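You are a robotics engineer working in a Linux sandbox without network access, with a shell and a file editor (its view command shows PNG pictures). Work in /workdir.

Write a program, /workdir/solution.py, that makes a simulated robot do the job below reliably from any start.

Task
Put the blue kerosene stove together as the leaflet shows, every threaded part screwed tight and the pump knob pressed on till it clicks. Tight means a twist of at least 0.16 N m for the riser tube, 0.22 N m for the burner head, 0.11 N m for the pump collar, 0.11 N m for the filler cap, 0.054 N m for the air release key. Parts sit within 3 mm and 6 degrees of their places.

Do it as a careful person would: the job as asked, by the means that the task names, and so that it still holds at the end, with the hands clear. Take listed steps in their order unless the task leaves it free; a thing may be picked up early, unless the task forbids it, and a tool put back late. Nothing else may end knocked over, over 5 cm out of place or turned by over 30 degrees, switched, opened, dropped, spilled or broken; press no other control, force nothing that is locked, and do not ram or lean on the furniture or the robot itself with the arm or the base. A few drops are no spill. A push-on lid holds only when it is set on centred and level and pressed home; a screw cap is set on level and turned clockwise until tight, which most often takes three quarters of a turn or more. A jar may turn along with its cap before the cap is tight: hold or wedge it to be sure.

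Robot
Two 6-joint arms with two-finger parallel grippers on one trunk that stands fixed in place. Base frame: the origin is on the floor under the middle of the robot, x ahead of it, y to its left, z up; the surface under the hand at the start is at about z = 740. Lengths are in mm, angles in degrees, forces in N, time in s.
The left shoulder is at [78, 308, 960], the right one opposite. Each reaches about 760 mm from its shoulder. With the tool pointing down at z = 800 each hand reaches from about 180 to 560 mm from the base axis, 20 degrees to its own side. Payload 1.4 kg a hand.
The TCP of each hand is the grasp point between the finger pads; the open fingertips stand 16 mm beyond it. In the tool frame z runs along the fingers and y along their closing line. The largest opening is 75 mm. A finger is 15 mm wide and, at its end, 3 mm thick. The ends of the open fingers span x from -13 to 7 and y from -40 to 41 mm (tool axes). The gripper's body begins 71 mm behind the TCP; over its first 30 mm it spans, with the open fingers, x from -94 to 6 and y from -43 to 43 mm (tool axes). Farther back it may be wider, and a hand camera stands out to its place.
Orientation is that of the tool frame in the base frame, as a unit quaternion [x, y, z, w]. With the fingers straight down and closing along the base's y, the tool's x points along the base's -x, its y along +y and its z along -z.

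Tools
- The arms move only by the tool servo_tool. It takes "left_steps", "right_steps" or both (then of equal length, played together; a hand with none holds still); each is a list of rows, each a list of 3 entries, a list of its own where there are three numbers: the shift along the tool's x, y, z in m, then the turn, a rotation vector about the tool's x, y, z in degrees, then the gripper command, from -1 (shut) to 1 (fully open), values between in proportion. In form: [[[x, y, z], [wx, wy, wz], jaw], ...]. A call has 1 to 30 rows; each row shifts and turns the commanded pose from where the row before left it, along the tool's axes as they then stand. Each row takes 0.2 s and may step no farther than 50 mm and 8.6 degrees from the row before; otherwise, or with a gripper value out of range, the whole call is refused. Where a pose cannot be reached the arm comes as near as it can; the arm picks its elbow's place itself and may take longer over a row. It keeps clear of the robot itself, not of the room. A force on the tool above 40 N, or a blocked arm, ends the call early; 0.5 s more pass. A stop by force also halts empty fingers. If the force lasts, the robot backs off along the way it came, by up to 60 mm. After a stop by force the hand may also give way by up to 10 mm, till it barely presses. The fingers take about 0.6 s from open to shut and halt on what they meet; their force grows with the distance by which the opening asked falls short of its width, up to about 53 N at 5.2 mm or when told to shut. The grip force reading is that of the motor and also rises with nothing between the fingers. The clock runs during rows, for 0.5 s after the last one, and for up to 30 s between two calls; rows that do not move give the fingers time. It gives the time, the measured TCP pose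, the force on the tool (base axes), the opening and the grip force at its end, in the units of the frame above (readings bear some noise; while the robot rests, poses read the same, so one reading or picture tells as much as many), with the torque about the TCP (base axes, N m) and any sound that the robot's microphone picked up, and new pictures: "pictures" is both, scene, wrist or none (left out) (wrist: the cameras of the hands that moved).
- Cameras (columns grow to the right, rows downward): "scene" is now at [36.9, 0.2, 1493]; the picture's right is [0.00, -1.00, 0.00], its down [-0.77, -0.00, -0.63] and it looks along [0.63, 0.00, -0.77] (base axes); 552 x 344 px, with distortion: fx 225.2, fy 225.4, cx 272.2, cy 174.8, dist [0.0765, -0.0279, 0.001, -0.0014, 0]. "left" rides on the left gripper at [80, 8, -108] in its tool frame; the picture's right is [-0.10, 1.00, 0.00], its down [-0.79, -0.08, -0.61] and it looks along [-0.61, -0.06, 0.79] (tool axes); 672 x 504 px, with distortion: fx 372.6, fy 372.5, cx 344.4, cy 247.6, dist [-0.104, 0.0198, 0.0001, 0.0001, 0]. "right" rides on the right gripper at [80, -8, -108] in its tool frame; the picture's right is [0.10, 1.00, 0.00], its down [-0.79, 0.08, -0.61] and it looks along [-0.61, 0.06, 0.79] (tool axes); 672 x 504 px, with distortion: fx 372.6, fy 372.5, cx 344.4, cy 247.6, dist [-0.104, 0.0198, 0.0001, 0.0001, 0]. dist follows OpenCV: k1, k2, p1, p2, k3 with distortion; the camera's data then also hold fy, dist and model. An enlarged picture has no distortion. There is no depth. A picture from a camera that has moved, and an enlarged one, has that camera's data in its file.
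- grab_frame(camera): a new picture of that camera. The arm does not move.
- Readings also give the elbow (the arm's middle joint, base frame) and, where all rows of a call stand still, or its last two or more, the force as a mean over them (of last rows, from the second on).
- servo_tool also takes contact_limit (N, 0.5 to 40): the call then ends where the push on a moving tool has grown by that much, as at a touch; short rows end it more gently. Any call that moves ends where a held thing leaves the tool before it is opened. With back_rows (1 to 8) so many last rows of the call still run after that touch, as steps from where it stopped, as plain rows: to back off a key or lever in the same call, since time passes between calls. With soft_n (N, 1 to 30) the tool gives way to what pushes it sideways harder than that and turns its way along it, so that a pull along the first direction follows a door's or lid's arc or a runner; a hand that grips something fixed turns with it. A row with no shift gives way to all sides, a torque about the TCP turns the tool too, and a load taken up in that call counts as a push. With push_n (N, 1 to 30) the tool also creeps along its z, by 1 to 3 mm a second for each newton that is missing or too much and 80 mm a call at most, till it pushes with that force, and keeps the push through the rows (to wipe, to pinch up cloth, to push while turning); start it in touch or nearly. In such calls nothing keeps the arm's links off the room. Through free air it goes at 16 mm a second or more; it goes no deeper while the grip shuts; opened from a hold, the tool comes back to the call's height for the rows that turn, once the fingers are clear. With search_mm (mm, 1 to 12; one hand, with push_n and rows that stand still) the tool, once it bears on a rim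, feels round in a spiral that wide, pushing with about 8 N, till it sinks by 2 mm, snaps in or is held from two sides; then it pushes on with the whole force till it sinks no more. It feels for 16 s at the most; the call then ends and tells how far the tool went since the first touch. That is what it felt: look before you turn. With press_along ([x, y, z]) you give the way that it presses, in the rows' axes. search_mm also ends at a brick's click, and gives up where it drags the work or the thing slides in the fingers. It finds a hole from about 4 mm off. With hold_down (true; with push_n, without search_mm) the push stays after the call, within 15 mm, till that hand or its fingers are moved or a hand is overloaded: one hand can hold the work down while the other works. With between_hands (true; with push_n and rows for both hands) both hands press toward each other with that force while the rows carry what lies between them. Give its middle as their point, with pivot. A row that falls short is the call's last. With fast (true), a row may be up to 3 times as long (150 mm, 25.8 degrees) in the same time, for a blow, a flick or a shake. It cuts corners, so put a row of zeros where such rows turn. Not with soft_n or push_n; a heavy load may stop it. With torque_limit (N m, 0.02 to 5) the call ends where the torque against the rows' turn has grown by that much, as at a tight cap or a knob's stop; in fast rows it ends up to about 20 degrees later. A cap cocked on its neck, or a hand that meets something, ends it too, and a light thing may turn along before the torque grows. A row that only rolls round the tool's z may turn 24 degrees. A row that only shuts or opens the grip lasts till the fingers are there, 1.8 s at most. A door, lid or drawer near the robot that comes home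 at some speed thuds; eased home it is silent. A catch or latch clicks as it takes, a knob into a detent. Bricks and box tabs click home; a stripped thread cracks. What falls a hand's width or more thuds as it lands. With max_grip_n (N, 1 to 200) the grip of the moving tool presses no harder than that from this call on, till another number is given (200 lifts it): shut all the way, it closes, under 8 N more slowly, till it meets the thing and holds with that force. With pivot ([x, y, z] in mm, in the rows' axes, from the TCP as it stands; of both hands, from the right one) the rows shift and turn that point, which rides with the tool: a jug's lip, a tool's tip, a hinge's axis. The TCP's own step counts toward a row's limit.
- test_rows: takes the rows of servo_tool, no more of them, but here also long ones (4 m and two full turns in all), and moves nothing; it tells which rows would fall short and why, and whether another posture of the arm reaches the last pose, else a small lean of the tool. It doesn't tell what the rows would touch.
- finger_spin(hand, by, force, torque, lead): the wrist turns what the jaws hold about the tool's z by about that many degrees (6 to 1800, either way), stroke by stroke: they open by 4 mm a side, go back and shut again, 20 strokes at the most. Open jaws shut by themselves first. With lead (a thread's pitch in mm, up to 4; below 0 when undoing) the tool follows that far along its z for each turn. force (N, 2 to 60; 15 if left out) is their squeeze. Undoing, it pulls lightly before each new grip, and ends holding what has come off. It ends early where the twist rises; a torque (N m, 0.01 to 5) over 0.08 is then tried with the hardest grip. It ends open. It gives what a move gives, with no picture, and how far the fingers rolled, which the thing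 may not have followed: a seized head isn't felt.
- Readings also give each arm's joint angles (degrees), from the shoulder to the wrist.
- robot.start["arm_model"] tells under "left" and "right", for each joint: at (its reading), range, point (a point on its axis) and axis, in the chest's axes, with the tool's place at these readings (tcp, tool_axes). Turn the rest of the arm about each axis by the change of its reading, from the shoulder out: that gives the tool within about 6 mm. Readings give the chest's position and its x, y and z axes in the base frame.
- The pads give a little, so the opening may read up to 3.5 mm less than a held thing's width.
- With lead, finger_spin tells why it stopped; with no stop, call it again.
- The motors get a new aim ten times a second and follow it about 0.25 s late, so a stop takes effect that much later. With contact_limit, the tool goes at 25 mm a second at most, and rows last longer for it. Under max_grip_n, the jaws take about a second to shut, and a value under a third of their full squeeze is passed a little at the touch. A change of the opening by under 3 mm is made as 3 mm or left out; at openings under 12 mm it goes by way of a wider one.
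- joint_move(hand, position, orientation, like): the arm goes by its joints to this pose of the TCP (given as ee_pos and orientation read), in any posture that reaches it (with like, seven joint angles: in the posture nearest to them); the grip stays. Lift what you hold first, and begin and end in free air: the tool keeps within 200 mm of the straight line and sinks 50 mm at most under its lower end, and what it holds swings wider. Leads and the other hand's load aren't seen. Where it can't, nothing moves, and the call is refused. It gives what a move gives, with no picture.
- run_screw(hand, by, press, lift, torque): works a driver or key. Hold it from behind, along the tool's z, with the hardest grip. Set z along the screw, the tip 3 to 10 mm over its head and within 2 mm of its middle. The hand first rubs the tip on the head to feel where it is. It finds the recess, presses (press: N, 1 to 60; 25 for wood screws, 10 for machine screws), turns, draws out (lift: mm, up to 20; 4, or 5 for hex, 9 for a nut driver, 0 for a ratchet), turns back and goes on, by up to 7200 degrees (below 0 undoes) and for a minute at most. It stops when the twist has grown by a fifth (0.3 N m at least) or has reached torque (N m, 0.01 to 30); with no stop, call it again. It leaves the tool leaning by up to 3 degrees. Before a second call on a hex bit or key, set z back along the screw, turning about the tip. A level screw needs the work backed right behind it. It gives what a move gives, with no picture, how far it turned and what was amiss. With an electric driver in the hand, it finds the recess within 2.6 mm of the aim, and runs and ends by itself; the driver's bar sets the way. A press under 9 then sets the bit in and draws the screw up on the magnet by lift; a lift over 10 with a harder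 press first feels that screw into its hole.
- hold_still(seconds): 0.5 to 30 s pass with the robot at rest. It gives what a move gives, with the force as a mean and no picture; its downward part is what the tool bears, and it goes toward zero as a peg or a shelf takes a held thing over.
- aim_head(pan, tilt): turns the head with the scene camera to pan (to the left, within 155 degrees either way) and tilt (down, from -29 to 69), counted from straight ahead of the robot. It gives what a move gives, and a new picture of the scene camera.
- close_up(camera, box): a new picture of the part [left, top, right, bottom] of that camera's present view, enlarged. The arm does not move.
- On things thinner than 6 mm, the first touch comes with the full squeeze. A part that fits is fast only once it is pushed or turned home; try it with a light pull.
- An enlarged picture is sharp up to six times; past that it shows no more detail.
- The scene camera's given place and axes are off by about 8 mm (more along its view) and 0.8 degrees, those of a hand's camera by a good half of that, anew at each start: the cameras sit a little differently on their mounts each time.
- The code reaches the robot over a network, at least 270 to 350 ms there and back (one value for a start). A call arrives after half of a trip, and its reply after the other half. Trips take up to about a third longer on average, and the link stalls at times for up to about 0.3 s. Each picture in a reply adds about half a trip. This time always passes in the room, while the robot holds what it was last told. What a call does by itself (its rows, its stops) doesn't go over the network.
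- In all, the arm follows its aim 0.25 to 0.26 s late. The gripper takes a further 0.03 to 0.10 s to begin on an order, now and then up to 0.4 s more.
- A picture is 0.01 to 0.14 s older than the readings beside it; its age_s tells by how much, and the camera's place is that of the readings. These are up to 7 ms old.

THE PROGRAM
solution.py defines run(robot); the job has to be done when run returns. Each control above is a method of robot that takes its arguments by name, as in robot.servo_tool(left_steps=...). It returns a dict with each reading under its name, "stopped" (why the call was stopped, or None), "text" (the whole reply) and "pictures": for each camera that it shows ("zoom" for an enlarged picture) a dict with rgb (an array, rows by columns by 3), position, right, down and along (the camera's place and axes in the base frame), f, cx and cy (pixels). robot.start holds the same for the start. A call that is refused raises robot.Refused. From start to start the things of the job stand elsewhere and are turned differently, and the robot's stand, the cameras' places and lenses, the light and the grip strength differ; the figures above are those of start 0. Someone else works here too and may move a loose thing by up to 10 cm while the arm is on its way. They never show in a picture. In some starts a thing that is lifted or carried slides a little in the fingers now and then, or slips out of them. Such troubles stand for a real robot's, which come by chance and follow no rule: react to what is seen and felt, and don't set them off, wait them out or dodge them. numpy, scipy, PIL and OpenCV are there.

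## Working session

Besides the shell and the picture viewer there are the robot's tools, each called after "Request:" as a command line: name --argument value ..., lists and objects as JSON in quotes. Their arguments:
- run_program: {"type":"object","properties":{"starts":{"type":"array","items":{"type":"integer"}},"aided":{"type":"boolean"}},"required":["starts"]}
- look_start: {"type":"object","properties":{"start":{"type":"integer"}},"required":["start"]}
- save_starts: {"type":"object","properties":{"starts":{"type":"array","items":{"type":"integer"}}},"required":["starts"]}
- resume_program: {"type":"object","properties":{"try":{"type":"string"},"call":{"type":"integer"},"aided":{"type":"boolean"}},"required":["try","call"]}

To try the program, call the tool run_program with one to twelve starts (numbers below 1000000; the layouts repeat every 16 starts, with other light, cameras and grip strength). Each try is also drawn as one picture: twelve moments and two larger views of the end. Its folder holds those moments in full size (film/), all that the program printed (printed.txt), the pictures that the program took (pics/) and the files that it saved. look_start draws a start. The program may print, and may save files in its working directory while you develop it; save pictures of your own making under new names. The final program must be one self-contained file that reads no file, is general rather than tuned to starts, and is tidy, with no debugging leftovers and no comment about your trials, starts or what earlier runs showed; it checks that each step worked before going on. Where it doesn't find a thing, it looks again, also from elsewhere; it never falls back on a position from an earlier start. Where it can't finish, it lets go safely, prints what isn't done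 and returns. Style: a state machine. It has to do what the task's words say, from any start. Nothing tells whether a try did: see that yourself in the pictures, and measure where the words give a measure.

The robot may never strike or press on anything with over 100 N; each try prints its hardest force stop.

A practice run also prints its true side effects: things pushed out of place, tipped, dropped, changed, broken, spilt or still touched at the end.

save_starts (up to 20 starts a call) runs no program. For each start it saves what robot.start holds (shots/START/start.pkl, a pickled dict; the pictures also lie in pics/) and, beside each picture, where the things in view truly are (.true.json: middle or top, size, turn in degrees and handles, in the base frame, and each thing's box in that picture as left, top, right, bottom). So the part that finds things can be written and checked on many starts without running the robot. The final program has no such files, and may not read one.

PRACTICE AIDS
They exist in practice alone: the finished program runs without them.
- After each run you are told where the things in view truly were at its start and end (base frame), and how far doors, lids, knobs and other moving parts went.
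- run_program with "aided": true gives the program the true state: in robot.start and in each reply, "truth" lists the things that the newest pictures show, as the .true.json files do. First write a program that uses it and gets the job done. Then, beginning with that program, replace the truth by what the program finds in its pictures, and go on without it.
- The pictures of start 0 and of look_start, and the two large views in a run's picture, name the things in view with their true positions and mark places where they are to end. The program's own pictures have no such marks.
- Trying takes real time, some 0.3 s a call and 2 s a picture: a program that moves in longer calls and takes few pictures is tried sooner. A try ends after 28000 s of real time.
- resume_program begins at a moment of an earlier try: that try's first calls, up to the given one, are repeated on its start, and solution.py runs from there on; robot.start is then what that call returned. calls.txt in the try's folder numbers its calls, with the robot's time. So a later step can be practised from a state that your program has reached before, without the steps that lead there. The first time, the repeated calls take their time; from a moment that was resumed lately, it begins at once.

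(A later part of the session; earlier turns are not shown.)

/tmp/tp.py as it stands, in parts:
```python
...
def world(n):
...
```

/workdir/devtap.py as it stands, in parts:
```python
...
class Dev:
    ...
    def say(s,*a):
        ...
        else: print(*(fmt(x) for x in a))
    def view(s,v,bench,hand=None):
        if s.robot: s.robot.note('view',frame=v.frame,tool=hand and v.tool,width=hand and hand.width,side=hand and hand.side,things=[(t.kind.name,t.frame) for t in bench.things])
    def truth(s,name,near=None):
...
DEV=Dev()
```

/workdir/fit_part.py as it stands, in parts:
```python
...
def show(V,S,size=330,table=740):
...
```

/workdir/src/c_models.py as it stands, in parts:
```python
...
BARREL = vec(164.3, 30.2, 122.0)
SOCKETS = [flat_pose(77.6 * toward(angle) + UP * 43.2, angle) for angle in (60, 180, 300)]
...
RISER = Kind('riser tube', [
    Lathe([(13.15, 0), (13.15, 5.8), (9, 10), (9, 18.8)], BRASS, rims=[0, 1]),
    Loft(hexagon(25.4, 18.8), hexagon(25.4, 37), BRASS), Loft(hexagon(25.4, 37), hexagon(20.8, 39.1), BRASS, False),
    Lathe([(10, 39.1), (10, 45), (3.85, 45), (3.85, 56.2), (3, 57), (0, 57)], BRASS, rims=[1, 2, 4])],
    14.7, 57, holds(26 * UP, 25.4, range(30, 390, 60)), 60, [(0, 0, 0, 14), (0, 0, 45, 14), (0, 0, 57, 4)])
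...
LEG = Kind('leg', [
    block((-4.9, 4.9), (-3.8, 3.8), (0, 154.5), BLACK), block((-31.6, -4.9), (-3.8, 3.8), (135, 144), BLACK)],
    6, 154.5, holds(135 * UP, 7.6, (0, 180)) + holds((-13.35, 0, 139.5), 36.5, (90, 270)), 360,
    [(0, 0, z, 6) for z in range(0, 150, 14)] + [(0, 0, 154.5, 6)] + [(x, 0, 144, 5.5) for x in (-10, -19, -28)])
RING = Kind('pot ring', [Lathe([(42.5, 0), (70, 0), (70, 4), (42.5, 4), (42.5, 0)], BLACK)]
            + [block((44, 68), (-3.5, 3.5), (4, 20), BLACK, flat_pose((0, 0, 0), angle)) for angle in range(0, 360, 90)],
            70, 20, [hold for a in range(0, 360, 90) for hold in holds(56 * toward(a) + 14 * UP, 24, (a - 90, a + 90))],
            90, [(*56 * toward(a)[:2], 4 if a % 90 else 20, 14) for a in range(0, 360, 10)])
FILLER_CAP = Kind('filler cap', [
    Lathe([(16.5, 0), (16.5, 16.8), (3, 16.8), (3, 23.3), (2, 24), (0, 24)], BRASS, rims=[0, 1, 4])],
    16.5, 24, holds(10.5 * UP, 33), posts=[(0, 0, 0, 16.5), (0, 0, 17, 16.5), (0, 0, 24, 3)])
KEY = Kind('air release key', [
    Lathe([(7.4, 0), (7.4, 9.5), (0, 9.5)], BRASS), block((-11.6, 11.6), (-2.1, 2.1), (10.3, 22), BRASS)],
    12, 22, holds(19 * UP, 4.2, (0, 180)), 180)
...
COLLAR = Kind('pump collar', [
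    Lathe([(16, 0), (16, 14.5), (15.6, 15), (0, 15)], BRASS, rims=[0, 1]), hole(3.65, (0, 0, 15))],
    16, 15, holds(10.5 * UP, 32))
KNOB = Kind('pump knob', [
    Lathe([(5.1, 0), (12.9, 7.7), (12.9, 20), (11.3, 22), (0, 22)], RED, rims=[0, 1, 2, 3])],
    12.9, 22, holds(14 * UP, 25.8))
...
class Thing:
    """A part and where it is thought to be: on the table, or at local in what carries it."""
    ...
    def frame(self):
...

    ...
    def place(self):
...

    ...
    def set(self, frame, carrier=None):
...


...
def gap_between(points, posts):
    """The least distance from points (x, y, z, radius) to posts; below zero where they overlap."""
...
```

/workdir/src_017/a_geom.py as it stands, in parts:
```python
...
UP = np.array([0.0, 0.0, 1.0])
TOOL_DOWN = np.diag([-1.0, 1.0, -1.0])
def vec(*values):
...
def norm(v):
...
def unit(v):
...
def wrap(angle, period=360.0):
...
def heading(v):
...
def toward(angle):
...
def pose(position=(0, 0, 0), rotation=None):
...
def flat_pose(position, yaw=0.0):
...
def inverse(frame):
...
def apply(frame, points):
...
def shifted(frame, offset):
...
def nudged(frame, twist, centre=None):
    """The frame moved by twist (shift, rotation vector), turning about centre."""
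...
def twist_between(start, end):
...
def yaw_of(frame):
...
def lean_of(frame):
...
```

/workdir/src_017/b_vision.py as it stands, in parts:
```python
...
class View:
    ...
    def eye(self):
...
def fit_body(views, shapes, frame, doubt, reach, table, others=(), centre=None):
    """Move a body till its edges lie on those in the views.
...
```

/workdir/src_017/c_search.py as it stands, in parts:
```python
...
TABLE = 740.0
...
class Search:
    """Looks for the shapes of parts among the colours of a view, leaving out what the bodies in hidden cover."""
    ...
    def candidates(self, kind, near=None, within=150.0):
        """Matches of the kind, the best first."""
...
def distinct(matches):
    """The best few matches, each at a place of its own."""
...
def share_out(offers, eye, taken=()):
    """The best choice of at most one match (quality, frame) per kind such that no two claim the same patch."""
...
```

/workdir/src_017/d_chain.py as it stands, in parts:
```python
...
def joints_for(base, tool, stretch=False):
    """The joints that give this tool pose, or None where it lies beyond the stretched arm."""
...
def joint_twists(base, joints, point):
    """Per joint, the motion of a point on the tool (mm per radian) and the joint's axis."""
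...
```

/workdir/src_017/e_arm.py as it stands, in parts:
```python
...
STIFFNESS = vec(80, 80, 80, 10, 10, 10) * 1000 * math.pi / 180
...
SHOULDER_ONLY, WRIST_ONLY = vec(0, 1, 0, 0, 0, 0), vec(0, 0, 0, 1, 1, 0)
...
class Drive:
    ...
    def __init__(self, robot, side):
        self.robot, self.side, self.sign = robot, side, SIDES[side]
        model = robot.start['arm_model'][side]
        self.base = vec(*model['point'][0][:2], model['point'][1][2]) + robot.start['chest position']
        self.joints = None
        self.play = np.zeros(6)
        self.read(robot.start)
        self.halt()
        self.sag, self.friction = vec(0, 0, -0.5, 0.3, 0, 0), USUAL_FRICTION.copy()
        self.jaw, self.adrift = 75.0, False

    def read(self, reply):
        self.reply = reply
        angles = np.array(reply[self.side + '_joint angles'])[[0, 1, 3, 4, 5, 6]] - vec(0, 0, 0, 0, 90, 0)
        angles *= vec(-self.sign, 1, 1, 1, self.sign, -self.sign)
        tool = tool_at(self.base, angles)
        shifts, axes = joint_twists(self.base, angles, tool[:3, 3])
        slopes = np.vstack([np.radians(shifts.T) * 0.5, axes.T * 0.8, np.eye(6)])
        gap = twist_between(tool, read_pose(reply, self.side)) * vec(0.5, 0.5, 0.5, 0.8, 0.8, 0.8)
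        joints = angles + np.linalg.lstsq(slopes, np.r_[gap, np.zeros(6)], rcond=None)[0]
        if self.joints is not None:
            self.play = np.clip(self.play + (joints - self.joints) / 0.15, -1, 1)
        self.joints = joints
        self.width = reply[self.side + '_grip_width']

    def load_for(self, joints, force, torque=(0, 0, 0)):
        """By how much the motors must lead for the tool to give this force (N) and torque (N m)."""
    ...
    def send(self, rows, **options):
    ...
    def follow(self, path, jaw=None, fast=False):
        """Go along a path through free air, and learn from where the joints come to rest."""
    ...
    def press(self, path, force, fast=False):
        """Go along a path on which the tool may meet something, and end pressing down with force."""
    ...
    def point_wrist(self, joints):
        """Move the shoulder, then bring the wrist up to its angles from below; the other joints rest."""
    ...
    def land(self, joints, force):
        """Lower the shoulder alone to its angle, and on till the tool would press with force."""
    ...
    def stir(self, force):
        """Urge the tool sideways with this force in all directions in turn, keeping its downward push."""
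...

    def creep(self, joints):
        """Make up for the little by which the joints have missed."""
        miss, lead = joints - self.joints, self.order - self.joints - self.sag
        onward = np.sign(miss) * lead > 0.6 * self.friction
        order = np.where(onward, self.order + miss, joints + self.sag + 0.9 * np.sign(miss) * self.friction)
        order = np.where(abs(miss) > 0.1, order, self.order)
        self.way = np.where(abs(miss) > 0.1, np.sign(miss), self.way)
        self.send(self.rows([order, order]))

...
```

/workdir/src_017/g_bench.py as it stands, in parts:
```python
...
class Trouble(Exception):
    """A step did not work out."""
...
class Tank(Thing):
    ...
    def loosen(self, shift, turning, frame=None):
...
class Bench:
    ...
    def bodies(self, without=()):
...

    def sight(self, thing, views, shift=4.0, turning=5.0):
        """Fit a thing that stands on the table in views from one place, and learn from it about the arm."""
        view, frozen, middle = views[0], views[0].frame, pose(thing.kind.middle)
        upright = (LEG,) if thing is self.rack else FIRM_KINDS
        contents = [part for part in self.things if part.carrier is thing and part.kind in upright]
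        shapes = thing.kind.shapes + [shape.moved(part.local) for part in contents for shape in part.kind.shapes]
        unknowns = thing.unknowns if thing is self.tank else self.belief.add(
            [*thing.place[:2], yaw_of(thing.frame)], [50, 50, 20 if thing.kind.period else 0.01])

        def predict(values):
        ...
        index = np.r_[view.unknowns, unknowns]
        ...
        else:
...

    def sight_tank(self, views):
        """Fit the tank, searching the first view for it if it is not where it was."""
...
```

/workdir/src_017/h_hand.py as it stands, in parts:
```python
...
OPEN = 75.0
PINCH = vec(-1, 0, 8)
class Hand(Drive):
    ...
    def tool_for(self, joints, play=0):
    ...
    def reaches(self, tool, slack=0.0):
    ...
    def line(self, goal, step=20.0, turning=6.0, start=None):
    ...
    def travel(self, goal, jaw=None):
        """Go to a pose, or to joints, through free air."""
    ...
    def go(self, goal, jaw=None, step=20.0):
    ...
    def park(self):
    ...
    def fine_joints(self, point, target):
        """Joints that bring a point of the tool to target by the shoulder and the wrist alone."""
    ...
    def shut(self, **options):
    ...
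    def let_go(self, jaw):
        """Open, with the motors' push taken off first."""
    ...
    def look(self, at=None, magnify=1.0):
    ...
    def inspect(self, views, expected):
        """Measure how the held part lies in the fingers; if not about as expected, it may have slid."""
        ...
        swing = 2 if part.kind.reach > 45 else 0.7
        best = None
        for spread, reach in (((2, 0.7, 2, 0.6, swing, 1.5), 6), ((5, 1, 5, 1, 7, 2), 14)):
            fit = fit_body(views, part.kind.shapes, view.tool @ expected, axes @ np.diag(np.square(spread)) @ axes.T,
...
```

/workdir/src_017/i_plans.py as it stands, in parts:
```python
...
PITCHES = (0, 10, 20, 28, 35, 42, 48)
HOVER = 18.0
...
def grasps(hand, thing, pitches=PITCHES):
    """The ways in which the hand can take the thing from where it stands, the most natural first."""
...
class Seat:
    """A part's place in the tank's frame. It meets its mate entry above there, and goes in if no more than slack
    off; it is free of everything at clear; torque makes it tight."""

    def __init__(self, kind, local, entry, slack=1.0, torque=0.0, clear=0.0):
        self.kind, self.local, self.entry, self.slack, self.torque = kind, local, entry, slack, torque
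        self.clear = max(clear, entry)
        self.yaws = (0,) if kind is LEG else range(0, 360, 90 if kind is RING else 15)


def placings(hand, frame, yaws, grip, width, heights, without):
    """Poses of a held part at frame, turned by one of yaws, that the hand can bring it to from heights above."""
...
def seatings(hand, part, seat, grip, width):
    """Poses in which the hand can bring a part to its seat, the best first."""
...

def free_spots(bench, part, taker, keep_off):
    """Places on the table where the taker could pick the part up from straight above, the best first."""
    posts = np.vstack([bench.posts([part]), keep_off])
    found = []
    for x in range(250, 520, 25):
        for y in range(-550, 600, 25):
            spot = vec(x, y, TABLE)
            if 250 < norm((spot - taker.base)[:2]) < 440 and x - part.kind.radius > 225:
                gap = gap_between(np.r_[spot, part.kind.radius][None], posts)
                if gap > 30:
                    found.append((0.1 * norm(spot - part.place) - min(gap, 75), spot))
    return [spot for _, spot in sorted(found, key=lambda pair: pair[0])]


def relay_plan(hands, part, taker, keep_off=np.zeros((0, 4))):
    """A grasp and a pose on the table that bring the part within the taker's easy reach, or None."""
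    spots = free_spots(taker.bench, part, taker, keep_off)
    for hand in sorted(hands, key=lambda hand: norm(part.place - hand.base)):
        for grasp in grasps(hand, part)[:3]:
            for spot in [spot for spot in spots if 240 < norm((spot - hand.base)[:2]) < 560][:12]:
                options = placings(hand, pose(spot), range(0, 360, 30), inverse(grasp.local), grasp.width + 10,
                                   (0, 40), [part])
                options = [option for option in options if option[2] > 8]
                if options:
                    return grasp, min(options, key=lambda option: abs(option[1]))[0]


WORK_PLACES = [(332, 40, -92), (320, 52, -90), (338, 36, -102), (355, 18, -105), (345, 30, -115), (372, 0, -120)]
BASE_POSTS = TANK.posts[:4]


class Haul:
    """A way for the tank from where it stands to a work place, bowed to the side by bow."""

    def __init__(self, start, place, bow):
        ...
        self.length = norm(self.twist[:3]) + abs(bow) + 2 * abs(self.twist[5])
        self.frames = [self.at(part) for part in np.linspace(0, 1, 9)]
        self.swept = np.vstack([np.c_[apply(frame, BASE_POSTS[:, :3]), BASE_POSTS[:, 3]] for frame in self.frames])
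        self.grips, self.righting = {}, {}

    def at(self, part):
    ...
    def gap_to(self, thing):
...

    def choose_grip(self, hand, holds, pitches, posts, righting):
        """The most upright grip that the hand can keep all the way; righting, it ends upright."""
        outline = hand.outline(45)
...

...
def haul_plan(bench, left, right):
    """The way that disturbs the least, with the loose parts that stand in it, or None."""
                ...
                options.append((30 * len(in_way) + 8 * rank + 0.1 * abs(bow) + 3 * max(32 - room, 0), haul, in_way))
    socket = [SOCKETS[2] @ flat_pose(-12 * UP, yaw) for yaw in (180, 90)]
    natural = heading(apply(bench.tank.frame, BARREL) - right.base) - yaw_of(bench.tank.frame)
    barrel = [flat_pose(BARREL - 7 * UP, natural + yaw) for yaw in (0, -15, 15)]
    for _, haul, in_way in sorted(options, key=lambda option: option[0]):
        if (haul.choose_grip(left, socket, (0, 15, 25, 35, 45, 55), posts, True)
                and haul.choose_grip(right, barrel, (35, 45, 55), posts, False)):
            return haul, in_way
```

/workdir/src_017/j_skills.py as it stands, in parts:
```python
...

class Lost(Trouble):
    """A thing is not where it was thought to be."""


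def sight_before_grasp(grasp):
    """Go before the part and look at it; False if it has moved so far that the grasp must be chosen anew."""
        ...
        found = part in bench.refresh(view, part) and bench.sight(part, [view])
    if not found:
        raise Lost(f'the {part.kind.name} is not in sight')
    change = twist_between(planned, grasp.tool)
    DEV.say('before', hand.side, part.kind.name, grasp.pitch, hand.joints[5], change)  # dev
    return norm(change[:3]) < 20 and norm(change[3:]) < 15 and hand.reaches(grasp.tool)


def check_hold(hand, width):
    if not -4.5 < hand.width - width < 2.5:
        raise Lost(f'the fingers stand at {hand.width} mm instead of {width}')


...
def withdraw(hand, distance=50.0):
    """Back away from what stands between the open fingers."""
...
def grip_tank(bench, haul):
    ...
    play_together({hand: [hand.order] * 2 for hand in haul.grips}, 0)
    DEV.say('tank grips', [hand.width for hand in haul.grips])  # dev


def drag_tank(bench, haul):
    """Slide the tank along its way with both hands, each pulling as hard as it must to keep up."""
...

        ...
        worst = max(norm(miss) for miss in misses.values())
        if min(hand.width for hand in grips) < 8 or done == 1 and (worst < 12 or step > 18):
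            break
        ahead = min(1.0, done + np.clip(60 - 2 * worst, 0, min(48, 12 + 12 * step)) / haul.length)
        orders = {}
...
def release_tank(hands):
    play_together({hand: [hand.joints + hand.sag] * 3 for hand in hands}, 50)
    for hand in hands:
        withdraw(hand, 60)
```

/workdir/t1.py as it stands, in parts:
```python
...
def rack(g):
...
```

```bash
cd /workdir; python3 - <<'E'
p='src/i_plans.py'; s=open(p).read()
def rep(a,b):
    global s
    assert a in s,a
    s=s.replace(a,b)
rep('''    """A part's place in the tank's frame. It meets its mate entry above there, and goes in if no more than slack
    off; it is free of everything at clear; torque makes it tight."""

    def __init__(self, kind, local, entry, slack=1.0, torque=0.0, clear=0.0):
        self.kind, self.local, self.entry, self.slack, self.torque = kind, local, entry, slack, torque
        self.clear = max(clear, entry)
''','''    """A part's place in the tank's frame.

    The part meets its mate entry above there and is free of everything at clear. It goes in best when tipped by tip.
    A peg goes into its mate, other parts go over theirs. A threaded part is tight at torque.
    """

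    def __init__(self, kind, local, entry, tip, peg=False, torque=0.0, clear=0.0):
        self.kind, self.local, self.entry, self.tip, self.peg, self.torque = kind, local, entry, tip, peg, torque
        self.clear = max(clear, entry)
''')
a=s.index('def free_spots'); b=s.index('WORK_PLACES =')
s=s[:a]+'''def free_spots(bench, part, taker, keep_off):
    """Places on the table where the taker could pick the part up from straight above, the best first."""
    posts = np.vstack([bench.posts([part]), keep_off])
    found = []
    for x in range(245, 520, 15):
        for y in range(-555, 600, 15):
            spot = vec(x, y, TABLE)
            if 250 < norm((spot - taker.base)[:2]) < 455 and x - part.kind.radius > 225:
                gap = gap_between(np.r_[spot, part.kind.radius][None], posts)
                if gap > 30:
                    found.append((0.1 * norm(spot - part.place) - min(gap, 75), spot))
    return [spot for _, spot in sorted(found, key=lambda pair: pair[0])]


def relay_plan(hands, part, taker, keep_off):
    """A grasp and a pose on the table that bring the part within the taker's easy reach, or None."""
    spots = free_spots(taker.bench, part, taker, keep_off)
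    for hand in sorted(hands, key=lambda hand: norm(part.place - hand.base)):
        for pitch in PITCHES:
            within = [spot for spot in spots if 240 + 3 * pitch < norm((spot - hand.base)[:2]) < 465 + 4.2 * pitch]
            for grasp in grasps(hand, part, (pitch,))[:2] if within else ():
                for spot in within[:24:3]:
                    options = placings(hand, pose(spot), range(0, 360, 20), inverse(grasp.local), grasp.width + 10,
                                       (0, 40), [part])
                    options = [option for option in options if option[2] > 8]
                    if options:
                        return grasp, min(options, key=lambda option: abs(option[1]))[0]


'''+s[b:]
rep('''        self.grips, self.righting = {}, {}
''','''        self.grips, self.righting, self.share = {}, {}, 1.0
''')
rep('''    """A way for the tank from where it stands to a work place, bowed to the side by bow."""''',
'''    """A way for the tank to a work place, bowed to the side by bow; the grips serve for a share of it."""''')
rep('''    def choose_grip(self, hand, holds, pitches, posts, righting):
        """The most upright grip that the hand can keep all the way; righting, it ends upright."""''',
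'''    def choose_grip(self, hand, holds, pitches, posts, righting):
        """The most upright grip that the hand can keep for the share of the way; righting, it ends upright."""''')
rep("for part in np.linspace(0, 1, 9)]\n                tools.append","for part in np.linspace(0, self.share, 9)]\n                tools.append")
a=s.index("    socket = [SOCKETS[2]")
s=s[:a]+'''    natural = heading(apply(bench.tank.frame, BARREL) - right.base) - yaw_of(bench.tank.frame)
    barrel = [flat_pose(BARREL - 7 * UP, natural + yaw) for yaw in (0, -15, 15)]
    for share, yaw, righting in ((1, 180, True), (0.45, 90, False)):
        socket = [SOCKETS[2] @ flat_pose(-12 * UP, yaw)]
        for _, haul, in_way in sorted(options, key=lambda option: option[0]):
            haul.share = share
            if (haul.choose_grip(left, socket, (0, 15, 25, 35, 45, 55), posts, righting)
                    and haul.choose_grip(right, barrel, (35, 45, 55), posts, False)):
                return haul, in_way
'''
open(p,'w').write(s)
E
cat > /tmp/tq.py <<'E'
import sys; sys.path[:0]=['/tmp']
from tp import *
for n in range(16):
    b,L,Rr=world(n)
    for rep in range(3):
        t=time.time(); p=haul_plan(b,L,Rr)
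        if not p: print(n,'NONE',b.tank.place,b.rack.place); break
        h,way=p; e=h.at(h.share)
        print(n,h.share,b.tank.place[:2],e[:2,3],round(yaw_of(e)),h.bow,round(h.gap_to(b.rack)),[p.kind.name[-6:] for p in way],[(round(yaw_of(g@pose(rotation=TOOL_DOWN))),round(180-lean_of(g))) for g in h.grips.values()],round(time.time()-t,1))
        for part in way:
            t=time.time(); r=relay_plan([L,Rr],part,L if part.kind is RING else Rr,h.swept)
            if not r and part.kind is FILLER_CAP: r=relay_plan([L,Rr],part,L,h.swept)
            print('    relay',part.kind.name,part.place[:2],r and (r[0].hand.side,r[0].pitch,r[1][:2,3]),round(time.time()-t,1))
            if r: part.set(r[1])
        b.tank.loosen(1,1,e)
        if h.share==1: break
    t=time.time(); part=b.parts[FILLER_CAP]; r=relay_plan([L,Rr],part,Rr,np.zeros((0,4)))
    print('    filler',part.place[:2],r and (r[0].hand.side,r[0].pitch,r[1][:2,3]),round(time.time()-t,1))
E
python3 /tmp/tq.py
```

```text
0 1 [526.3 104.8] [332.  40.] -92 18 38 [] [(120, 0), (124, 35)] 0.2
    filler [401. 504.] ('left', 20, array([455., -75.])) 0.7
1 1 [625.3 114.5] [355.  18.] -105 0 36 ['ng cup', 'r tube', 'er cap'] [(120, 25), (103, 55)] 0.3
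    relay priming cup [ 365. -123.] ('right', 0, array([ 305., -375.])) 0.8
    relay riser tube [ 434. -144.] ('right', 0, array([ 485., -300.])) 0.4
    relay inner burner cap [431. -87.] ('right', 0, array([ 425., -390.])) 0.7
    filler [480. 526.] ('left', 28, array([ 470., -105.])) 0.6
2 1 [581.9 125.9] [332.  40.] -92 36 24 ['r tube'] [(120, 15), (109, 45)] 0.2
    relay riser tube [ 394. -123.] ('right', 0, array([ 320., -285.])) 0.4
    filler [396. 496.] ('left', 20, array([455., -75.])) 0.7
3 1 [542.4 105.3] [332.  40.] -92 0 45 ['r tube'] [(120, 0), (117, 35)] 0.2
    relay riser tube [ 421. -170.] ('right', 0, array([ 320., -315.])) 0.4
    filler [424. 492.] ('left', 20, array([455., -75.])) 0.6
4 1 [519.1  57.9] [332.  40.] -92 0 43 [] [(120, 0), (118, 35)] 0.2
    filler [411. 466.] ('left', 20, array([455., -75.])) 0.6
5 1 [549.7  66.5] [332.  40.] -92 18 23 ['r tube'] [(120, 0), (121, 35)] 0.5
    relay riser tube [ 388. -134.] ('right', 0, array([ 335., -330.])) 0.3
    filler [590. 489.] ('left', 20, array([455., -75.])) 0.4
6 1 [576.3 156.8] [332.  40.] -92 -36 43 ['ng cup', 'r tube', 'collar', 'er cap'] [(120, 0), (126, 35)] 0.2
    relay priming cup [328. -86.] ('right', 0, array([ 500., -285.])) 0.7
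    relay riser tube [ 418. -128.] ('right', 0, array([ 470., -405.])) 0.4
    relay pump collar [ 430. -180.] ('right', 0, array([ 290., -420.])) 0.7
    relay inner burner cap [416. -77.] ('right', 0, array([ 380., -465.])) 0.7
    filler [425. 466.] ('left', 20, array([455., -75.])) 0.6
7 1 [651.8 107.3] [332.  40.] -92 -36 40 ['r head', 'r tube'] [(120, 35), (110, 55)] 0.2
    relay burner head [ 381. -203.] ('right', 0, array([ 380., -300.])) 0.7
    relay riser tube [ 468. -138.] ('right', 0, array([ 305., -390.])) 0.3
    filler [357. 450.] ('left', 20, array([455., -75.])) 0.6
8 1 [547. 106.] [332.  40.] -92 0 70 ['r tube'] [(120, 0), (110, 35)] 0.2
    relay riser tube [ 407. -160.] ('right', 0, array([ 320., -300.])) 0.3
    filler [550. 473.] ('left', 20, array([455., -75.])) 0.6
9 1 [515.2 102.3] [332.  40.] -92 36 30 ['ng cup'] [(120, 0), (117, 35)] 0.2
    relay priming cup [ 358. -139.] ('right', 0, array([ 305., -390.])) 0.7
    filler [618. 496.] ('left', 28, array([455., -90.])) 0.4
10 1 [641.4 103.2] [332.  40.] -92 36 51 [] [(120, 35), (108, 45)] 0.2
    filler [385. 504.] ('left', 20, array([455., -75.])) 0.6
11 1 [644.6 121.2] [332.  40.] -92 0 63 ['ng cup', 'r tube'] [(120, 25), (116, 45)] 0.2
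    relay priming cup [ 410. -177.] ('right', 0, array([ 290., -405.])) 0.8
    relay riser tube [ 484. -144.] ('right', 0, array([ 485., -420.])) 0.4
    filler [471. 540.] ('left', 20, array([455., -75.])) 0.6
12 1 [612.6 122.2] [332.  40.] -92 36 36 [] [(120, 15), (117, 45)] 0.2
    filler [495. 520.] ('left', 20, array([455., -75.])) 0.6
13 1 [582. 103.] [338.  36.] -102 36 42 ['r tube'] [(120, 15), (119, 35)] 0.4
    relay riser tube [ 398. -139.] ('right', 0, array([ 320., -300.])) 0.3
    filler [479. 540.] ('left', 20, array([455., -75.])) 0.6
14 1 [610.2 115.3] [332.  40.] -92 -18 42 ['r tube', 'er cap', 'er cap'] [(120, 15), (114, 45)] 0.2
    relay riser tube [ 409. -163.] ('right', 0, array([ 290., -405.])) 0.3
    relay inner burner cap [480. -44.] ('right', 0, array([ 485., -240.])) 0.5
    relay outer burner cap [ 467. -149.] ('right', 0, array([ 485., -450.])) 0.7
    filler [414. 431.] ('left', 20, array([455., -75.])) 0.6
15 0.45 [601.  13.] [480.    7.5] -88 -18 45 ['r tube'] [(30, 25), (100, 35)] 1.5
    relay riser tube [ 398. -132.] ('right', 0, array([ 320., -285.])) 0.3
15 1 [480.    7.5] [332.  40.] -92 0 40 [] [(120, 0), (106, 35)] 0.2
    filler [373. 301.] ('left', 20, array([455., -75.])) 0.6
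```

```bash
cd /workdir; cat > src/k_fitting.py <<'E'
from j_skills import *


# ---------------------------------------------------------------------------
# Fitting a held part to the stove
# ---------------------------------------------------------------------------

SEARCH_PATTERN = 1.3 * np.array([(0, 0), (0, 1), (0, -1), (0.9, 0.5), (-0.9, -0.5), (-0.9, 0.5), (0.9, -0.5),
                                 (0, 2), (0, -2), (1.7, 0), (-1.7, 0), (0, 0)])
SIGHT_BIAS = 1.1
RUN_UP = 2.5
LEAD_IN, THREAD_PITCH, THREAD_LENGTH = 4.0, 1.25, 6.0
ROLL_STIFFNESS = STIFFNESS[5] / 1000


class Fitting:
    """The work of one hand on one part at its seat; goal is where the part has to go, as last measured.

    A part is set down tipped and a little short of its mate, so that its low edge dips in; a shove then takes it
    to where that edge catches, and there it is stood upright.
    """

    def __init__(self, grasp, seat):
        self.hand, self.part, self.width, self.seat = grasp.hand, grasp.thing, grasp.width, seat
        self.bench, self.name = self.hand.bench, seat.kind.name
        self.grip = self.taken = self.part.local
        goals = seatings(self.hand, self.part, seat, self.grip, self.width)
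        if not goals:
            raise Trouble(f'the seat of the {self.name} is out of reach')
        self.goal = goals[len(goals) // 2 if seat.torque else 0]
        step = seat.kind.period or 15
        span = min(15 * (len(goals) - 1), 210) // step * step
        self.sweep = np.linspace(0, span, span // 21 + 2) - 15 * (len(goals) // 2 - (len(goals) - 1 - span // 15) // 2)
        self.push = 1.5 if self.part.kind.height > 80 else 2.5
        self.choose_tip()

    def choose_tip(self):
        """Settle which edge of the part is the low one, and by how much it is tipped."""
        hand, seat = self.hand, self.seat
        inward = heading(hand.base - self.goal[:3, 3])
        if seat.kind is LEG:
            inward -= wrap(inward - yaw_of(self.goal) - 45, 90)
        posts, outline = self.bench.posts([self.part]), hand.outline(self.width)
        for self.tip, side in ((seat.tip, 0), (seat.tip, 180), (0.6 * seat.tip, 0), (0.6 * seat.tip, 180), (0, 0)):
            self.low = toward(inward + side)
            tools = [self.tool(seat.entry + height, tip=self.tip) for height in (-4, 0, HOVER)]
            if all(hand.reaches(tool, 1) for tool in tools) and hand.gap(tools[1], outline, posts) > 4:
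                break
        self.way = self.low if seat.peg else -self.low
        DEV.say('tip', self.tip, side, self.low, hand.joints_for(tools[1]), self.sweep[[0, -1]])  # dev

    def tool(self, height, turned=0.0, aside=0 * UP, tip=0.0):
        """The tool's pose with the part at a height above its seat."""
        frame = shifted(self.goal @ flat_pose(height * UP, -turned), aside)
        return nudged(frame, np.r_[0, 0, 0, tip * np.cross(UP, self.low)]) @ inverse(self.grip)

    @property
    def foot(self):
        return apply(self.hand.frame, self.grip[:3, 3])

    @property
    def offset(self):
        """Where the part's foot is, counted from its seat."""
        return self.foot - self.goal[:3, 3]

    def note(self, word):  # dev
        DEV.say(word, self.offset, lean_of(self.hand.frame @ self.grip), self.hand.width, DEV.truth(self.name, self.seat.local[:2, 3]))  # dev

    def hover_pose(self, height, tip):
        """Pegs wait beside their holes, against whose darkness their ends would not show."""
        across = unit(np.cross(UP, self.tool(height)[:3, 0]))
        places = [self.tool(height + HOVER, aside=side * 20 * self.seat.peg * across, tip=tip) for side in (1, -1, 0)]
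        outline, posts = self.hand.outline(self.width, self.part.kind, self.grip), self.bench.posts([self.part])
        return next((tool for tool in places if self.hand.reaches(tool) and self.hand.gap(tool, outline, posts) > 9),
                    places[-1])

    def rising(self, height):
        """The tool's pose straight above where it is, with the part no lower than height."""
        return shifted(self.hand.frame, max(height - self.offset[2], 0) * UP)

    def measure(self):
        """Find the part and the tank in the same pictures."""
        hand, tank = self.hand, self.bench.tank
        check_hold(hand, self.width)
        wide, near = hand.look(), hand.look(self.part.place + 5 * UP, 1.8 if self.part.kind.reach > 45 else 2.2)
        if not hand.inspect([wide, near], self.taken):
            raise Trouble(f'the {self.name} does not show in the fingers')
        self.grip, yaw = self.part.local, yaw_of(self.goal) - yaw_of(tank.frame)
        fit = self.bench.sight_tank([wide, near])
        if not fit:
            raise Trouble('the tank is not in sight')
        drift = hand.frame @ inverse(wide.tool)
        sight = unit((self.foot - apply(drift, wide.eye)) * (1, 1, 0))
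        self.goal = shifted(drift @ fit.frame @ flat_pose(self.seat.local[:3, 3], yaw), SIGHT_BIAS * sight)
        self.note('measured')  # dev

    def lift_for(self, joints, height):
        """The shoulder's turn that lifts the part by height."""
        return math.degrees(height / -joint_twists(self.hand.base, joints, self.foot)[0][1, 2])

    def poise(self, height, aside, tip):
        """Aim the part from above, so that the shoulder alone can set it down; returns the joints for that."""
        hand, target = self.hand, self.goal[:3, 3] + aside + height * UP
        joints, lifted = hand.joints_for(self.tool(height, 0, aside, tip)), self.rising(height + 10)
        above = joints - SHOULDER_ONLY * self.lift_for(joints, 10)
        hand.follow(hand.line(lifted, 6) + hand.line(hand.tool_for(above), 8, 3, lifted)[:-1] + [above])
        for tolerance in (0.12, 0.17, 0.22, 0.3):
            above = hand.fine_joints(self.grip[:3, 3], target)
            above[1] = above[1] - self.lift_for(above, 9) if self.offset[2] < height + 4.5 else hand.joints[1]
            hand.point_wrist(above)
            joints = hand.fine_joints(self.grip[:3, 3], target)
            DEV.say('  wrist', (joints - hand.joints)[3:5], self.offset[2] - height)  # dev
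            if norm((joints - hand.joints) * WRIST_ONLY) < tolerance and self.offset[2] > height + 2:
                break
        return joints

    def shove(self):
        """Urge the part along its way, harder and harder; False if it slides on instead of catching."""
        hand, start = self.hand, self.offset
        rest = hand.order - hand.way * hand.friction * WRIST_ONLY
        for force in self.push * vec(0.4, 0.8, 1.25, 1.8):
            hand.urge(rest, force * self.way, 0.2 * self.push * np.cross(UP, self.way))
            moved = self.offset - start
            DEV.say('  shove', force, moved @ self.way, moved @ np.cross(UP, self.way), moved[2], DEV.truth(self.name, self.seat.local[:2, 3]))  # dev
            if moved @ self.way > RUN_UP + 3 + 1.2 * force / self.push:
                return False
            if moved[2] < -2.2:
                break
        return True

    def lower(self, height, force):
        self.hand.press(self.hand.line(self.tool(height), 3.5, 2), force)
        self.note(f' lower {height:.0f} {force}')  # dev

    def try_entry(self, height, aside, tip):
        """One try at getting the part into its mate; True if it has gone in."""
        self.hand.land(self.poise(height, aside - RUN_UP * bool(tip) * self.way, tip), self.push)
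        self.note(' landed')  # dev
        landed, threaded = self.offset[2], self.seat.torque and height == self.seat.entry
        if tip and landed > height - 5.5 and not self.shove():
            return False
        if self.seat.kind is KNOB:
            self.lower(height - 3, self.push)
            return self.press_home()
        if threaded:
            self.lower(height - LEAD_IN - 2, self.push)
            return self.offset[2] < max(landed - 2.2, height - 3.3)
        if not tip and landed > height - 2.5:
            return False
        depth = min(height, 10)
        self.lower(height - depth, self.push)
        return self.offset[2] < height - 0.55 * depth

    def enter(self, height, tip):
        """Find the way in at the height where the part meets its mate."""
        for count, (along, across) in enumerate(SEARCH_PATTERN):
            if count % 4 == 3:
                self.hand.go(self.rising(height + 12), step=6)
                self.hand.go(self.hover_pose(height + 12 * (height > self.seat.entry), tip), step=10)
                self.measure()
            check_hold(self.hand, self.width)
            DEV.say('try', count)  # dev
            if self.try_entry(height, along * self.way + across * np.cross(UP, self.way), tip):
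                self.goal = shifted(self.goal, self.offset * (1, 1, 0))
                return
        self.hand.go(self.rising(self.seat.clear + HOVER), step=8)
        raise Trouble(f'the {self.name} does not go in')

    def sink(self, end, force):
        """Lower the part along its mate; stops where it no longer follows."""
        start = self.offset[2]
        for height in np.linspace(start, end, int(max(start - end, 0) / 14) + 2)[1:]:
            self.lower(height, force)
            if self.offset[2] > height + 3:
                self.hand.stir(0.5 * self.push)
                self.note(' stirred')  # dev
            if self.offset[2] > height + 6:
                break

    def insert(self):
        """Bring the part from the air into its mate: to its seat, or to the start of its thread."""
        hand, seat = self.hand, self.seat
        over_rod = seat.kind is COLLAR
        hand.travel(self.hover_pose(seat.clear, 0 if over_rod else self.tip))
        self.measure()
        DEV.hook('trials', self)  # dev
        if over_rod:
            self.enter(seat.clear - COLLAR_DEPTH, 0)
            self.sink(seat.entry + 12, 0)
            if self.offset[2] > seat.entry + 18:
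                hand.go(self.rising(seat.clear + HOVER), step=8)
                raise Trouble('the collar does not slide down the rod')
            self.measure()
        self.enter(seat.entry, self.tip)
        if not seat.torque and seat.kind is not KNOB:
            self.sink(0, 1.5)
            if self.offset[2] > max(0.4 * seat.entry, 4):
                hand.go(self.rising(seat.clear + HOVER), step=8)
                raise Trouble(f'the {self.name} does not go all the way in')

    def press_home(self):
        """Press down, harder and harder, till there is a click."""
        hand = self.hand
        joints, rest, force = hand.joints, hand.order, 0
        hand.sounds = ''
        while force < 34 and 'click' not in hand.sounds:
            loads = [hand.load_for(joints, -(force + more) * UP) for more in (1.5, 3, 4.5, 5.7)]
            force += 5.7
            going = hand.send(hand.rows([rest + load for load in loads]))
            self.note(f' press {force:.0f} {hand.reply[hand.side + "_wrist_force"]}')  # dev
            if not going or norm(self.offset[:2]) > 7:
                break
        hand.send(hand.rows(np.linspace(hand.order, hand.joints + hand.sag, 6)[1:]))
        self.note(' eased')  # dev
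        return 'click' in hand.sounds

    def stroke(self, height, angles, squeeze, back=(), lag=0 * UP):
        """Turn the part through angles, first going back through back for a new grip; lag is allowed for there.

        The light squeeze lets the fingers slip on a tight part. Returns the twist that holds them back (N m).
        """
        hand = self.hand
        forth = [hand.joints_for(self.tool(height, angle)) for angle in angles]
        back = [hand.joints_for(self.tool(height, angle) @ pose(-lag)) for angle in back]
        orders = hand.orders(back + forth[1:] + forth[-1:])
        rows = []
        if back:
            rows += hand.rows([hand.joints + hand.sag])
            rows += hand.rows([hand.order], min(2 * self.part.kind.radius + 16, OPEN))
            rows += hand.rows(orders[:len(back)], fast=True)
        rows += hand.rows([hand.order], 0)
        rows += hand.rows([order + hand.load_for(order, -UP) for order in orders[len(back):]], fast=True)
        if not hand.send(rows, fast=True, max_grip_n=squeeze) or hand.width < self.width - 4.5:
            raise Trouble(f'the fingers have lost the {self.name}')
        return (hand.order - hand.joints)[5] * ROLL_STIFFNESS

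    def holds_twist(self, idle):
        """Whether the part, gripped hard, stands more than the twist that makes it tight."""
        hand, wanted = self.hand, 1.25 * self.seat.torque + 0.07
        hand.shut(max_grip_n=200)
        for _ in range(4):
            order = hand.order.copy()
            order[5] = hand.joints[5] + (idle + wanted + 0.07) / ROLL_STIFFNESS
            hand.send(hand.rows([order, order]))
            twist = (hand.order - hand.joints)[5] * ROLL_STIFFNESS - idle
            self.note(f' twist {twist:.2f} roll {hand.joints[5]:.1f}')  # dev
            if not 0.06 < twist < wanted:
                break
        return twist >= wanted

    def screw(self):
        """Turn the part down its thread, stroke by stroke, till it is tight."""
        hand, sweep = self.hand, self.sweep
        top, lag, turned, twists = self.offset[2], 0 * UP, 0.0, []
        squeeze = DEV.option('squeeze', np.clip(self.seat.torque / self.part.kind.radius * 1000, 6, 11))
        self.hand_over()
        for count in range(int(7 * 360 / np.ptp(sweep))):
            angles = sweep if count else np.r_[0, sweep[sweep > 5]]
            turned += np.ptp(angles)
            height = top - min(turned / 360 * THREAD_PITCH, THREAD_LENGTH)
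            twists.append(self.stroke(height, angles, squeeze, sweep[-2::-1].tolist() + [sweep[0]] if count else (), lag))
            miss = twist_between(np.eye(4), inverse(self.tool(height, sweep[-1])) @ hand.frame)[:3]
            lag = np.clip(lag + 0.6 * miss * (1, 0, 1) * bool(count), -6, 6)
            usual = (hand.sag + hand.friction)[5] * ROLL_STIFFNESS
            idle = np.median(twists[:-1][:5] + [usual])
            self.note(f' stroke {count} {turned:.0f} h {height:.1f} tw {twists[-1]:.2f} idle {idle:.2f} lag {lag.round(1)} grip {hand.reply[hand.side + "_grip_force"]}')  # dev
            if self.seat.kind is KEY:
                if hand.width > self.width + 1.2:
                    return
            elif (twists[-1] > idle + 0.09 or turned > 4.5 * 360) and self.holds_twist(idle):
                return
        raise Trouble(f'the {self.name} does not get tight')

    def hand_over(self):
        """From now on the part counts as a piece of the stove."""
        if self.part.carrier is self.hand:
            yaw = yaw_of(self.hand.frame @ self.grip) - yaw_of(self.bench.tank.frame)
            self.part.local, self.part.carrier = flat_pose(self.seat.local[:3, 3], yaw), self.bench.tank

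    def release(self):
        hand, part = self.hand, self.part
        DEV.hook('wreck', self)  # dev
        self.hand_over()
        if self.seat.torque:
            part.local = flat_pose(part.local[:3, 3], yaw_of(hand.frame @ self.grip) - yaw_of(self.bench.tank.frame))
        hand.let_go(max(self.width, 2 * part.kind.radius * bool(self.seat.torque)) + 14)
        withdraw(hand, 45)
        hand.send(hand.rows([hand.order] * 2, OPEN), max_grip_n=200)


def seen_on_stove(hand, part):
    """The part's pose in the tank's frame as the hand's camera shows it, or None."""
    bench, kind = hand.bench, part.kind
    wide, near = hand.look(), hand.look(apply(part.frame, kind.middle), 1.5 if kind.reach > 45 else 2.2)
    tank = bench.sight_tank([wide, near])
    if not tank:
        return None
    drift = tank.frame @ inverse(bench.tank.frame)
    others = wide.gripper + [(shapes, drift @ frame) for shapes, frame in bench.bodies([part])]
    fits = []
    for height, yaw in ((0, 0), (0, (kind.period or 0) % 360 / 3), (0, -(kind.period or 0) % 360 / 3), (8, 0)):
        guess = tank.frame @ part.local @ flat_pose(height * UP, yaw)
        fits.append(fit_body([wide, near], kind.shapes, guess, [1, 1, 3, 2, 2, 15], 6, TABLE, others))
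        DEV.say('SITS', kind.name, twist_between(part.local, inverse(tank.frame) @ fits[-1].frame), fits[-1].support, fits[-1].count, DEV.truth(kind.name, part.local[:2, 3]))  # dev
        if fits[-1].support > 0.75:
            break
    fit = max(fits, key=lambda fit: fit.support + 0.1 * (fit is fits[0]))
    return inverse(tank.frame) @ fit.frame if fit.support > 0.55 else None
E
grep -h "SITS" runs/017_start*/dev.txt | cut -d' ' -f4- | cut -c1-150; grep -h -o "REPLY.*heard.*" runs/01*/dev.txt | sort | uniq -c | sort -rn | head -5
```

```text
SITS riser tube [-.76 -.18 -1.5 -.01 -.34 -.41] 1.0 (T [.18 .44] 30.0 87.0 93.0 0)
SITS priming cup [-.35 .20 -.54 -.18 .46 .93] .82 (T [.18 .44] 75.0 88.0 35.0 0)
SITS leg [.08 .12 -2.4 .65 .58 -16.9] .24 (T [40.5 -5.5] 10.0 42.0 -151.0 98)
SITS leg [.07 .31 -2.9 -.74 1.1 -.69] .48 (T [40.5 -5.5] 10.0 42.0 -151.0 98)
SITS pump plunger [.10 -.46 .34 -.73 -.41 .08] .00 (T [164.3 30.0] 60.0 160.0 -119.0 0)
SITS riser tube [-.79 -.51 -1.7 -.24 -.29 .24] 1.0 (T [.19 -.75] 30.0 87.0 159.0 0)
SITS priming cup [-.30 .03 -.51 -.09 .29 .46] .80 (T [.19 -.75] 75.0 88.0 76.0 0)
SITS pump plunger [.23 -.51 -.57 -1.1 .25 .25] .00 (T [164.8 29.3] 60.0 160.0 -121.0 0)
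SITS leg [-.84 .84 -1.0 .65 -.10 -.68] .97 (T [31.2 54.7] 10.0 164.0 60.0 1)
SITS leg [-1.5 .26 5.1 -.05 -.54 .03] .98 (T [-63.7 .30] 10.0 164.0 -180.0 1)
SITS pump plunger [.16 -.49 -.14 -.90 -.38 -.05] .00 (T [165.4 28.6] 60.0 160.0 -119.0 0)
SITS riser tube [-.70 -.38 -1.6 -.25 -.32 .74] 1.0 (T [-.70 .00] 30.0 87.0 95.0 0)
SITS priming cup [-.91 .33 12.3 -.95 -2.8 -.62] .15 (T [39.3 104.0] -5.0 53.0 -142.0 81)
SITS burner head [-.29 .11 .02 .33 .33 .14] 1.0 (T [-.70 .00] 80.0 126.0 164.0 0)
SITS inner burner cap [-1.1 .75 5.0 -1.1 -1.4 1.9] .98 (T [.30 .00] 114.0 132.0 43.0 0)
SITS riser tube [-.66 -.68 -1.9 -.26 -.42 1.1] .99 (T [.77 -.80] 30.0 87.0 169.0 0)
SITS priming cup [-.30 -.21 -.28 -.23 1.2 -.23] .81 (T [.77 -.80] 75.0 88.0 57.0 0)
SITS burner head [.15 -.10 .37 -.39 -.26 2.6] 1.0 (T [.77 -.80] 78.0 124.0 175.0 0)
SITS inner burner cap [.02 .25 .36 -.68 .57 4.4] .93 (T [.77 -.80] 112.0 130.0 20.0 0)
SITS outer burner cap [.55 .51 .56 -.25 1.5 -2.9] 1.0 (T [1.2 .56] 112.0 140.0 120.0 0)
      4 REPLY servo_tool {'heard': 'thud'}
      1 REPLY servo_tool {'heard': 'thud, thud, thud'}
```

```bash
cd /workdir; python3 - <<'E'
def edit(p,*pairs):
    s=open(p).read()
    for a,b in pairs:
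        assert a in s,(p,a)
        s=s.replace(a,b)
    open(p,'w').write(s)
edit('src/k_fitting.py',
("""        squeeze = DEV.option('squeeze', np.clip(self.seat.torque / self.part.kind.radius * 1000, 6, 11))
""","""        squeeze = float(np.clip(self.seat.torque / self.part.kind.radius * 1100, 6, 11))
        squeeze = DEV.option('squeeze', self, squeeze)  # dev
"""),
("LEAD_IN, THREAD_PITCH, THREAD_LENGTH = 4.0, 1.25, 6.0\n","LEAD_IN, THREAD_PITCH, THREAD_LENGTH = 4.0, 1.25, 6.0\nCOLLAR_DEPTH = 12.0\n"),
("""    for height, yaw in ((0, 0), (0, (kind.period or 0) % 360 / 3), (0, -(kind.period or 0) % 360 / 3), (8, 0)):
        guess = tank.frame @ part.local @ flat_pose(height * UP, yaw)
        fits.append(fit_body([wide, near], kind.shapes, guess, [1, 1, 3, 2, 2, 15], 6, TABLE, others))
""","""    yaws = {RISER: (20, -20), KEY: (30, -30, 60, -60, 90)}.get(kind, ())
    lean = 0.7 if kind is LEG else 2
    for height, yaw in [(0, 0)] + [(0, yaw) for yaw in yaws] + [(8, 0)]:
        guess = tank.frame @ part.local @ flat_pose(height * UP, yaw)
        fits.append(fit_body([wide, near], kind.shapes, guess, [1, 1, 3, lean, lean, 12], 6, TABLE, others))
"""))
edit('src/e_arm.py',
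("        self.joints = None\n","        self.joints, self.sounds = None, ''\n"),
("        self.reply = reply\n","        self.reply = reply\n        self.sounds += reply.get('heard') or ''\n"),
("""    def creep(self, joints):""","""    def urge(self, rest, force, wag):
        \"\"\"From the motor orders rest, push the tool sideways with force, wagging it to and fro with wag.\"\"\"
        loads = [self.load_for(self.joints, force + side * wag) for side in (1, -1, 1, -1, 0)]
        self.send(self.rows([rest + load + np.tanh(load / 0.3) * self.friction * WRIST_ONLY for load in loads]))

    def creep(self, joints):"""))
s=open('src/h_hand.py').read(); a=s.index("        best = None\n        for spread, reach in")
s=s[:a]+'''        narrow, wide = ((2, 0.7, 2, 0.6, swing, 1.5), 6), ((5, 1, 5, 1, 7, 2), 14)
        best = None
        for slide, (spread, reach) in ((0, narrow), (0, wide), (4, narrow), (-4, narrow), (8, narrow), (-8, narrow)):
            fit = fit_body(views, part.kind.shapes, view.tool @ shifted(expected, (slide, 0, 0)),
                           axes @ np.diag(np.square(spread)) @ axes.T, reach, TABLE, others, apply(view.tool, PINCH))
            DEV.say('in hand', twist_between(expected, inverse(view.tool) @ fit.frame), round(fit.support, 2), fit.count)  # dev
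            best = fit if best is None or fit.support > best.support + 0.07 else best
            if best.support > 0.88:
                break
        if best.support > 0.45:
            part.local = inverse(view.tool) @ best.frame
        return best.support > 0.45
'''
open('src/h_hand.py','w').write(s)
edit('src/g_bench.py',
("""    def sight(self, thing, views""","""    def discover(self, view, kind):
        \"\"\"Search a hand's view for a part whose place is not known.\"\"\"
        known = [(apply(thing.frame, thing.kind.middle), thing.kind.radius) for thing in self.loose]
        matches = distinct(Search(view, view.gripper + self.bodies(self.loose)).candidates(kind))
        for frame in share_out([(kind, matches)], view.eye, known)[1].values():
            self.parts[kind] = Thing(kind, frame)

    def forget(self, thing):
        self.parts = {kind: other for kind, other in self.parts.items() if other is not thing}
        self.legs = [leg for leg in self.legs if leg is not thing]

    def sight(self, thing, views"""))
edit('src/j_skills.py',
("""    if not found:
        raise Lost(f'the {part.kind.name} is not in sight')""","""    if not found:
        if part.carrier is None:
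            bench.forget(part)
        raise Trouble(f'the {part.kind.name} is not where it was')"""),
('''class Lost(Trouble):
    """A thing is not where it was thought to be."""


''',''),
("raise Lost(","raise Trouble("),
("""def check_hold(hand, width):
    if not -4.5 < hand.width - width < 2.5:""","""def has_hold(hand, width):
    return max(width - 4.5, 2) < hand.width < width + 2.5


def check_hold(hand, width):
    if not has_hold(hand, width):"""),
("""    DEV.say('tank grips', [hand.width for hand in haul.grips])  # dev
""","""    DEV.say('tank grips', [hand.width for hand in haul.grips])  # dev
    for hand, width in zip(haul.grips, (15.5, 22)):
        check_hold(hand, width)
"""),
("done == 1 and (worst < 12 or step > 18)","done == haul.share and (worst < 12 or step > 18)"),
("ahead = min(1.0, done","ahead = min(haul.share, done"),
("""    for hand in hands:
        withdraw(hand, 60)""","""    for hand in hands:
        withdraw(hand, 60)
        hand.park() if hand.sign > 0 else None"""))
edit('devtap.py',("    def view(s,","    hooks={}\n    def hook(s,name,*a):\n        if name in s.hooks: s.hooks[name](*a)\n    def option(s,name,f,v): return s.hooks[name](f,v) if name in s.hooks else v\n    def view(s,"))
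E
grep -h "tank grips" runs/017_start*/dev.txt | cut -d' ' -f4-; grep -h "in hand" runs/017_start*/dev.txt | awk '{print $(NF-1)}' | sort -n | awk '{a[NR]=$1} END{print a[int(NR*.1)],a[int(NR*.3)],a[int(NR*.5)],a[int(NR*.8)]}'; grep -h " tank \[" runs/017_start*/dev.txt | cut -d' ' -f4-;  grep -h "haul" runs/017_start*/dev.txt | cut -d' ' -f4-9 | uniq | head -30 | tr '\n' ';'
```

```text
tank grips (14.9 22.4)
tank grips (14.9 21.6)
tank grips (14.8 21.9)
tank grips (14.9 21.6)
tank grips (17.0 22.1)
tank grips (14.9 21.6)
tank grips (17.0 21.4)
tank grips (15.0 21.4)
tank grips (14.8 21.1)
tank grips (15.1 21.6)
tank grips (17.0 21.6)
tank grips (14.9 21.8)
tank grips (15.0 22.6)
tank grips (17.0 22.1)
tank grips (17.0 .00)
tank grips (17.0 .00)
tank grips (17.0 .00)
tank grips (17.0 .00)
tank grips (17.1 22.5)
tank grips (15.0 21.9)
.65 .82 .92 .97
tank [330.3 45.9 740.0] -92.2 (T [320.4 43.3] -92.0 0)
tank [332.2 43.5 740.0] -92.9 (T [328.6 47.2] -93.0 0)
tank [327.3 42.0 740.0] -89.9 (T [344.0 44.3] -90.0 0)
tank [328.1 42.2 740.0] -91.8 (T [342.8 34.1] -94.0 0)
tank [444.5 53.6 740.0] -92.1 (T [440.2 58.3] -91.0 0)
tank [330.8 44.5 740.0] -90.5 (T [325.8 47.3] -89.0 0)
tank [452.0 25.1 740.0] -89.7 (T [460.8 32.3] -89.0 0)
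tank [334.4 36.8 740.0] -92.2 (T [343.2 42.3] -91.0 0)
tank [317.5 34.1 740.0] -87.9 (T [346.8 43.3] -89.0 0)
tank [324.6 45.1 740.0] -89.2 (T [327.6 49.3] -88.0 0)
tank [422.4 87.5 740.0] -90.3 (T [427.6 99.3] -88.0 0)
tank [337.4 41.0 740.0] -91.1 (T [343.8 51.3] -89.0 0)
tank [338.3 27.6 740.0] -116.5 (T [343.1 24.3] -118.0 0)
tank [457.9 91.0 740.0] -90.9 (T [456.0 95.3] -90.0 0)
tank [458.9 91.0 740.0] -91.0 (T [456.0 95.3] -90.0 0)
tank [459.4 90.9 740.0] -91.0 (T [456.0 95.3] -90.0 0)
tank [459.8 90.5 740.0] -91.0 (T [456.0 95.3] -90.0 0)
tank [460.1 90.3 740.0] -91.0 (T [456.0 95.3] -90.0 0)
tank [453.4 2.4 740.0] -87.5 (T [462.0 13.0] -85.0 0)
tank [335.1 41.2 740.0] -91.7 (T [343.0 49.3] -90.0 0)
haul [332.0 40.0] 18 ();haul [332.0 40.0] 36 (riser tube);haul [332.0 40.0] 18 (priming cup);haul [332.0 40.0] 18 ();haul [332.0 40.0] 0 (riser tube);haul [332.0 40.0] 0 ();haul [320.0 52.0] 0 (riser tube);haul [320.0 52.0] 0 ();haul [332.0 40.0] 18 ();haul [332.0 40.0] -36 (riser tube;haul [332.0 40.0] -36 (riser tube);haul [332.0 40.0] -36 ();haul [332.0 40.0] -18 ();haul [332.0 40.0] 0 (riser tube);haul [332.0 40.0] 0 ();haul [332.0 40.0] 36 (priming cup);haul [332.0 40.0] 36 ();haul [332.0 40.0] 0 ();haul [345.0 30.0] 36 ();haul [338.0 36.0] 18 (riser tube);haul [320.0 52.0] 18 ();haul [320.0 52.0] 0 ();haul [332.0 40.0] -18 (riser tube);haul [332.0 40.0] -18 ();haul [332.0 40.0] 0 ();
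```

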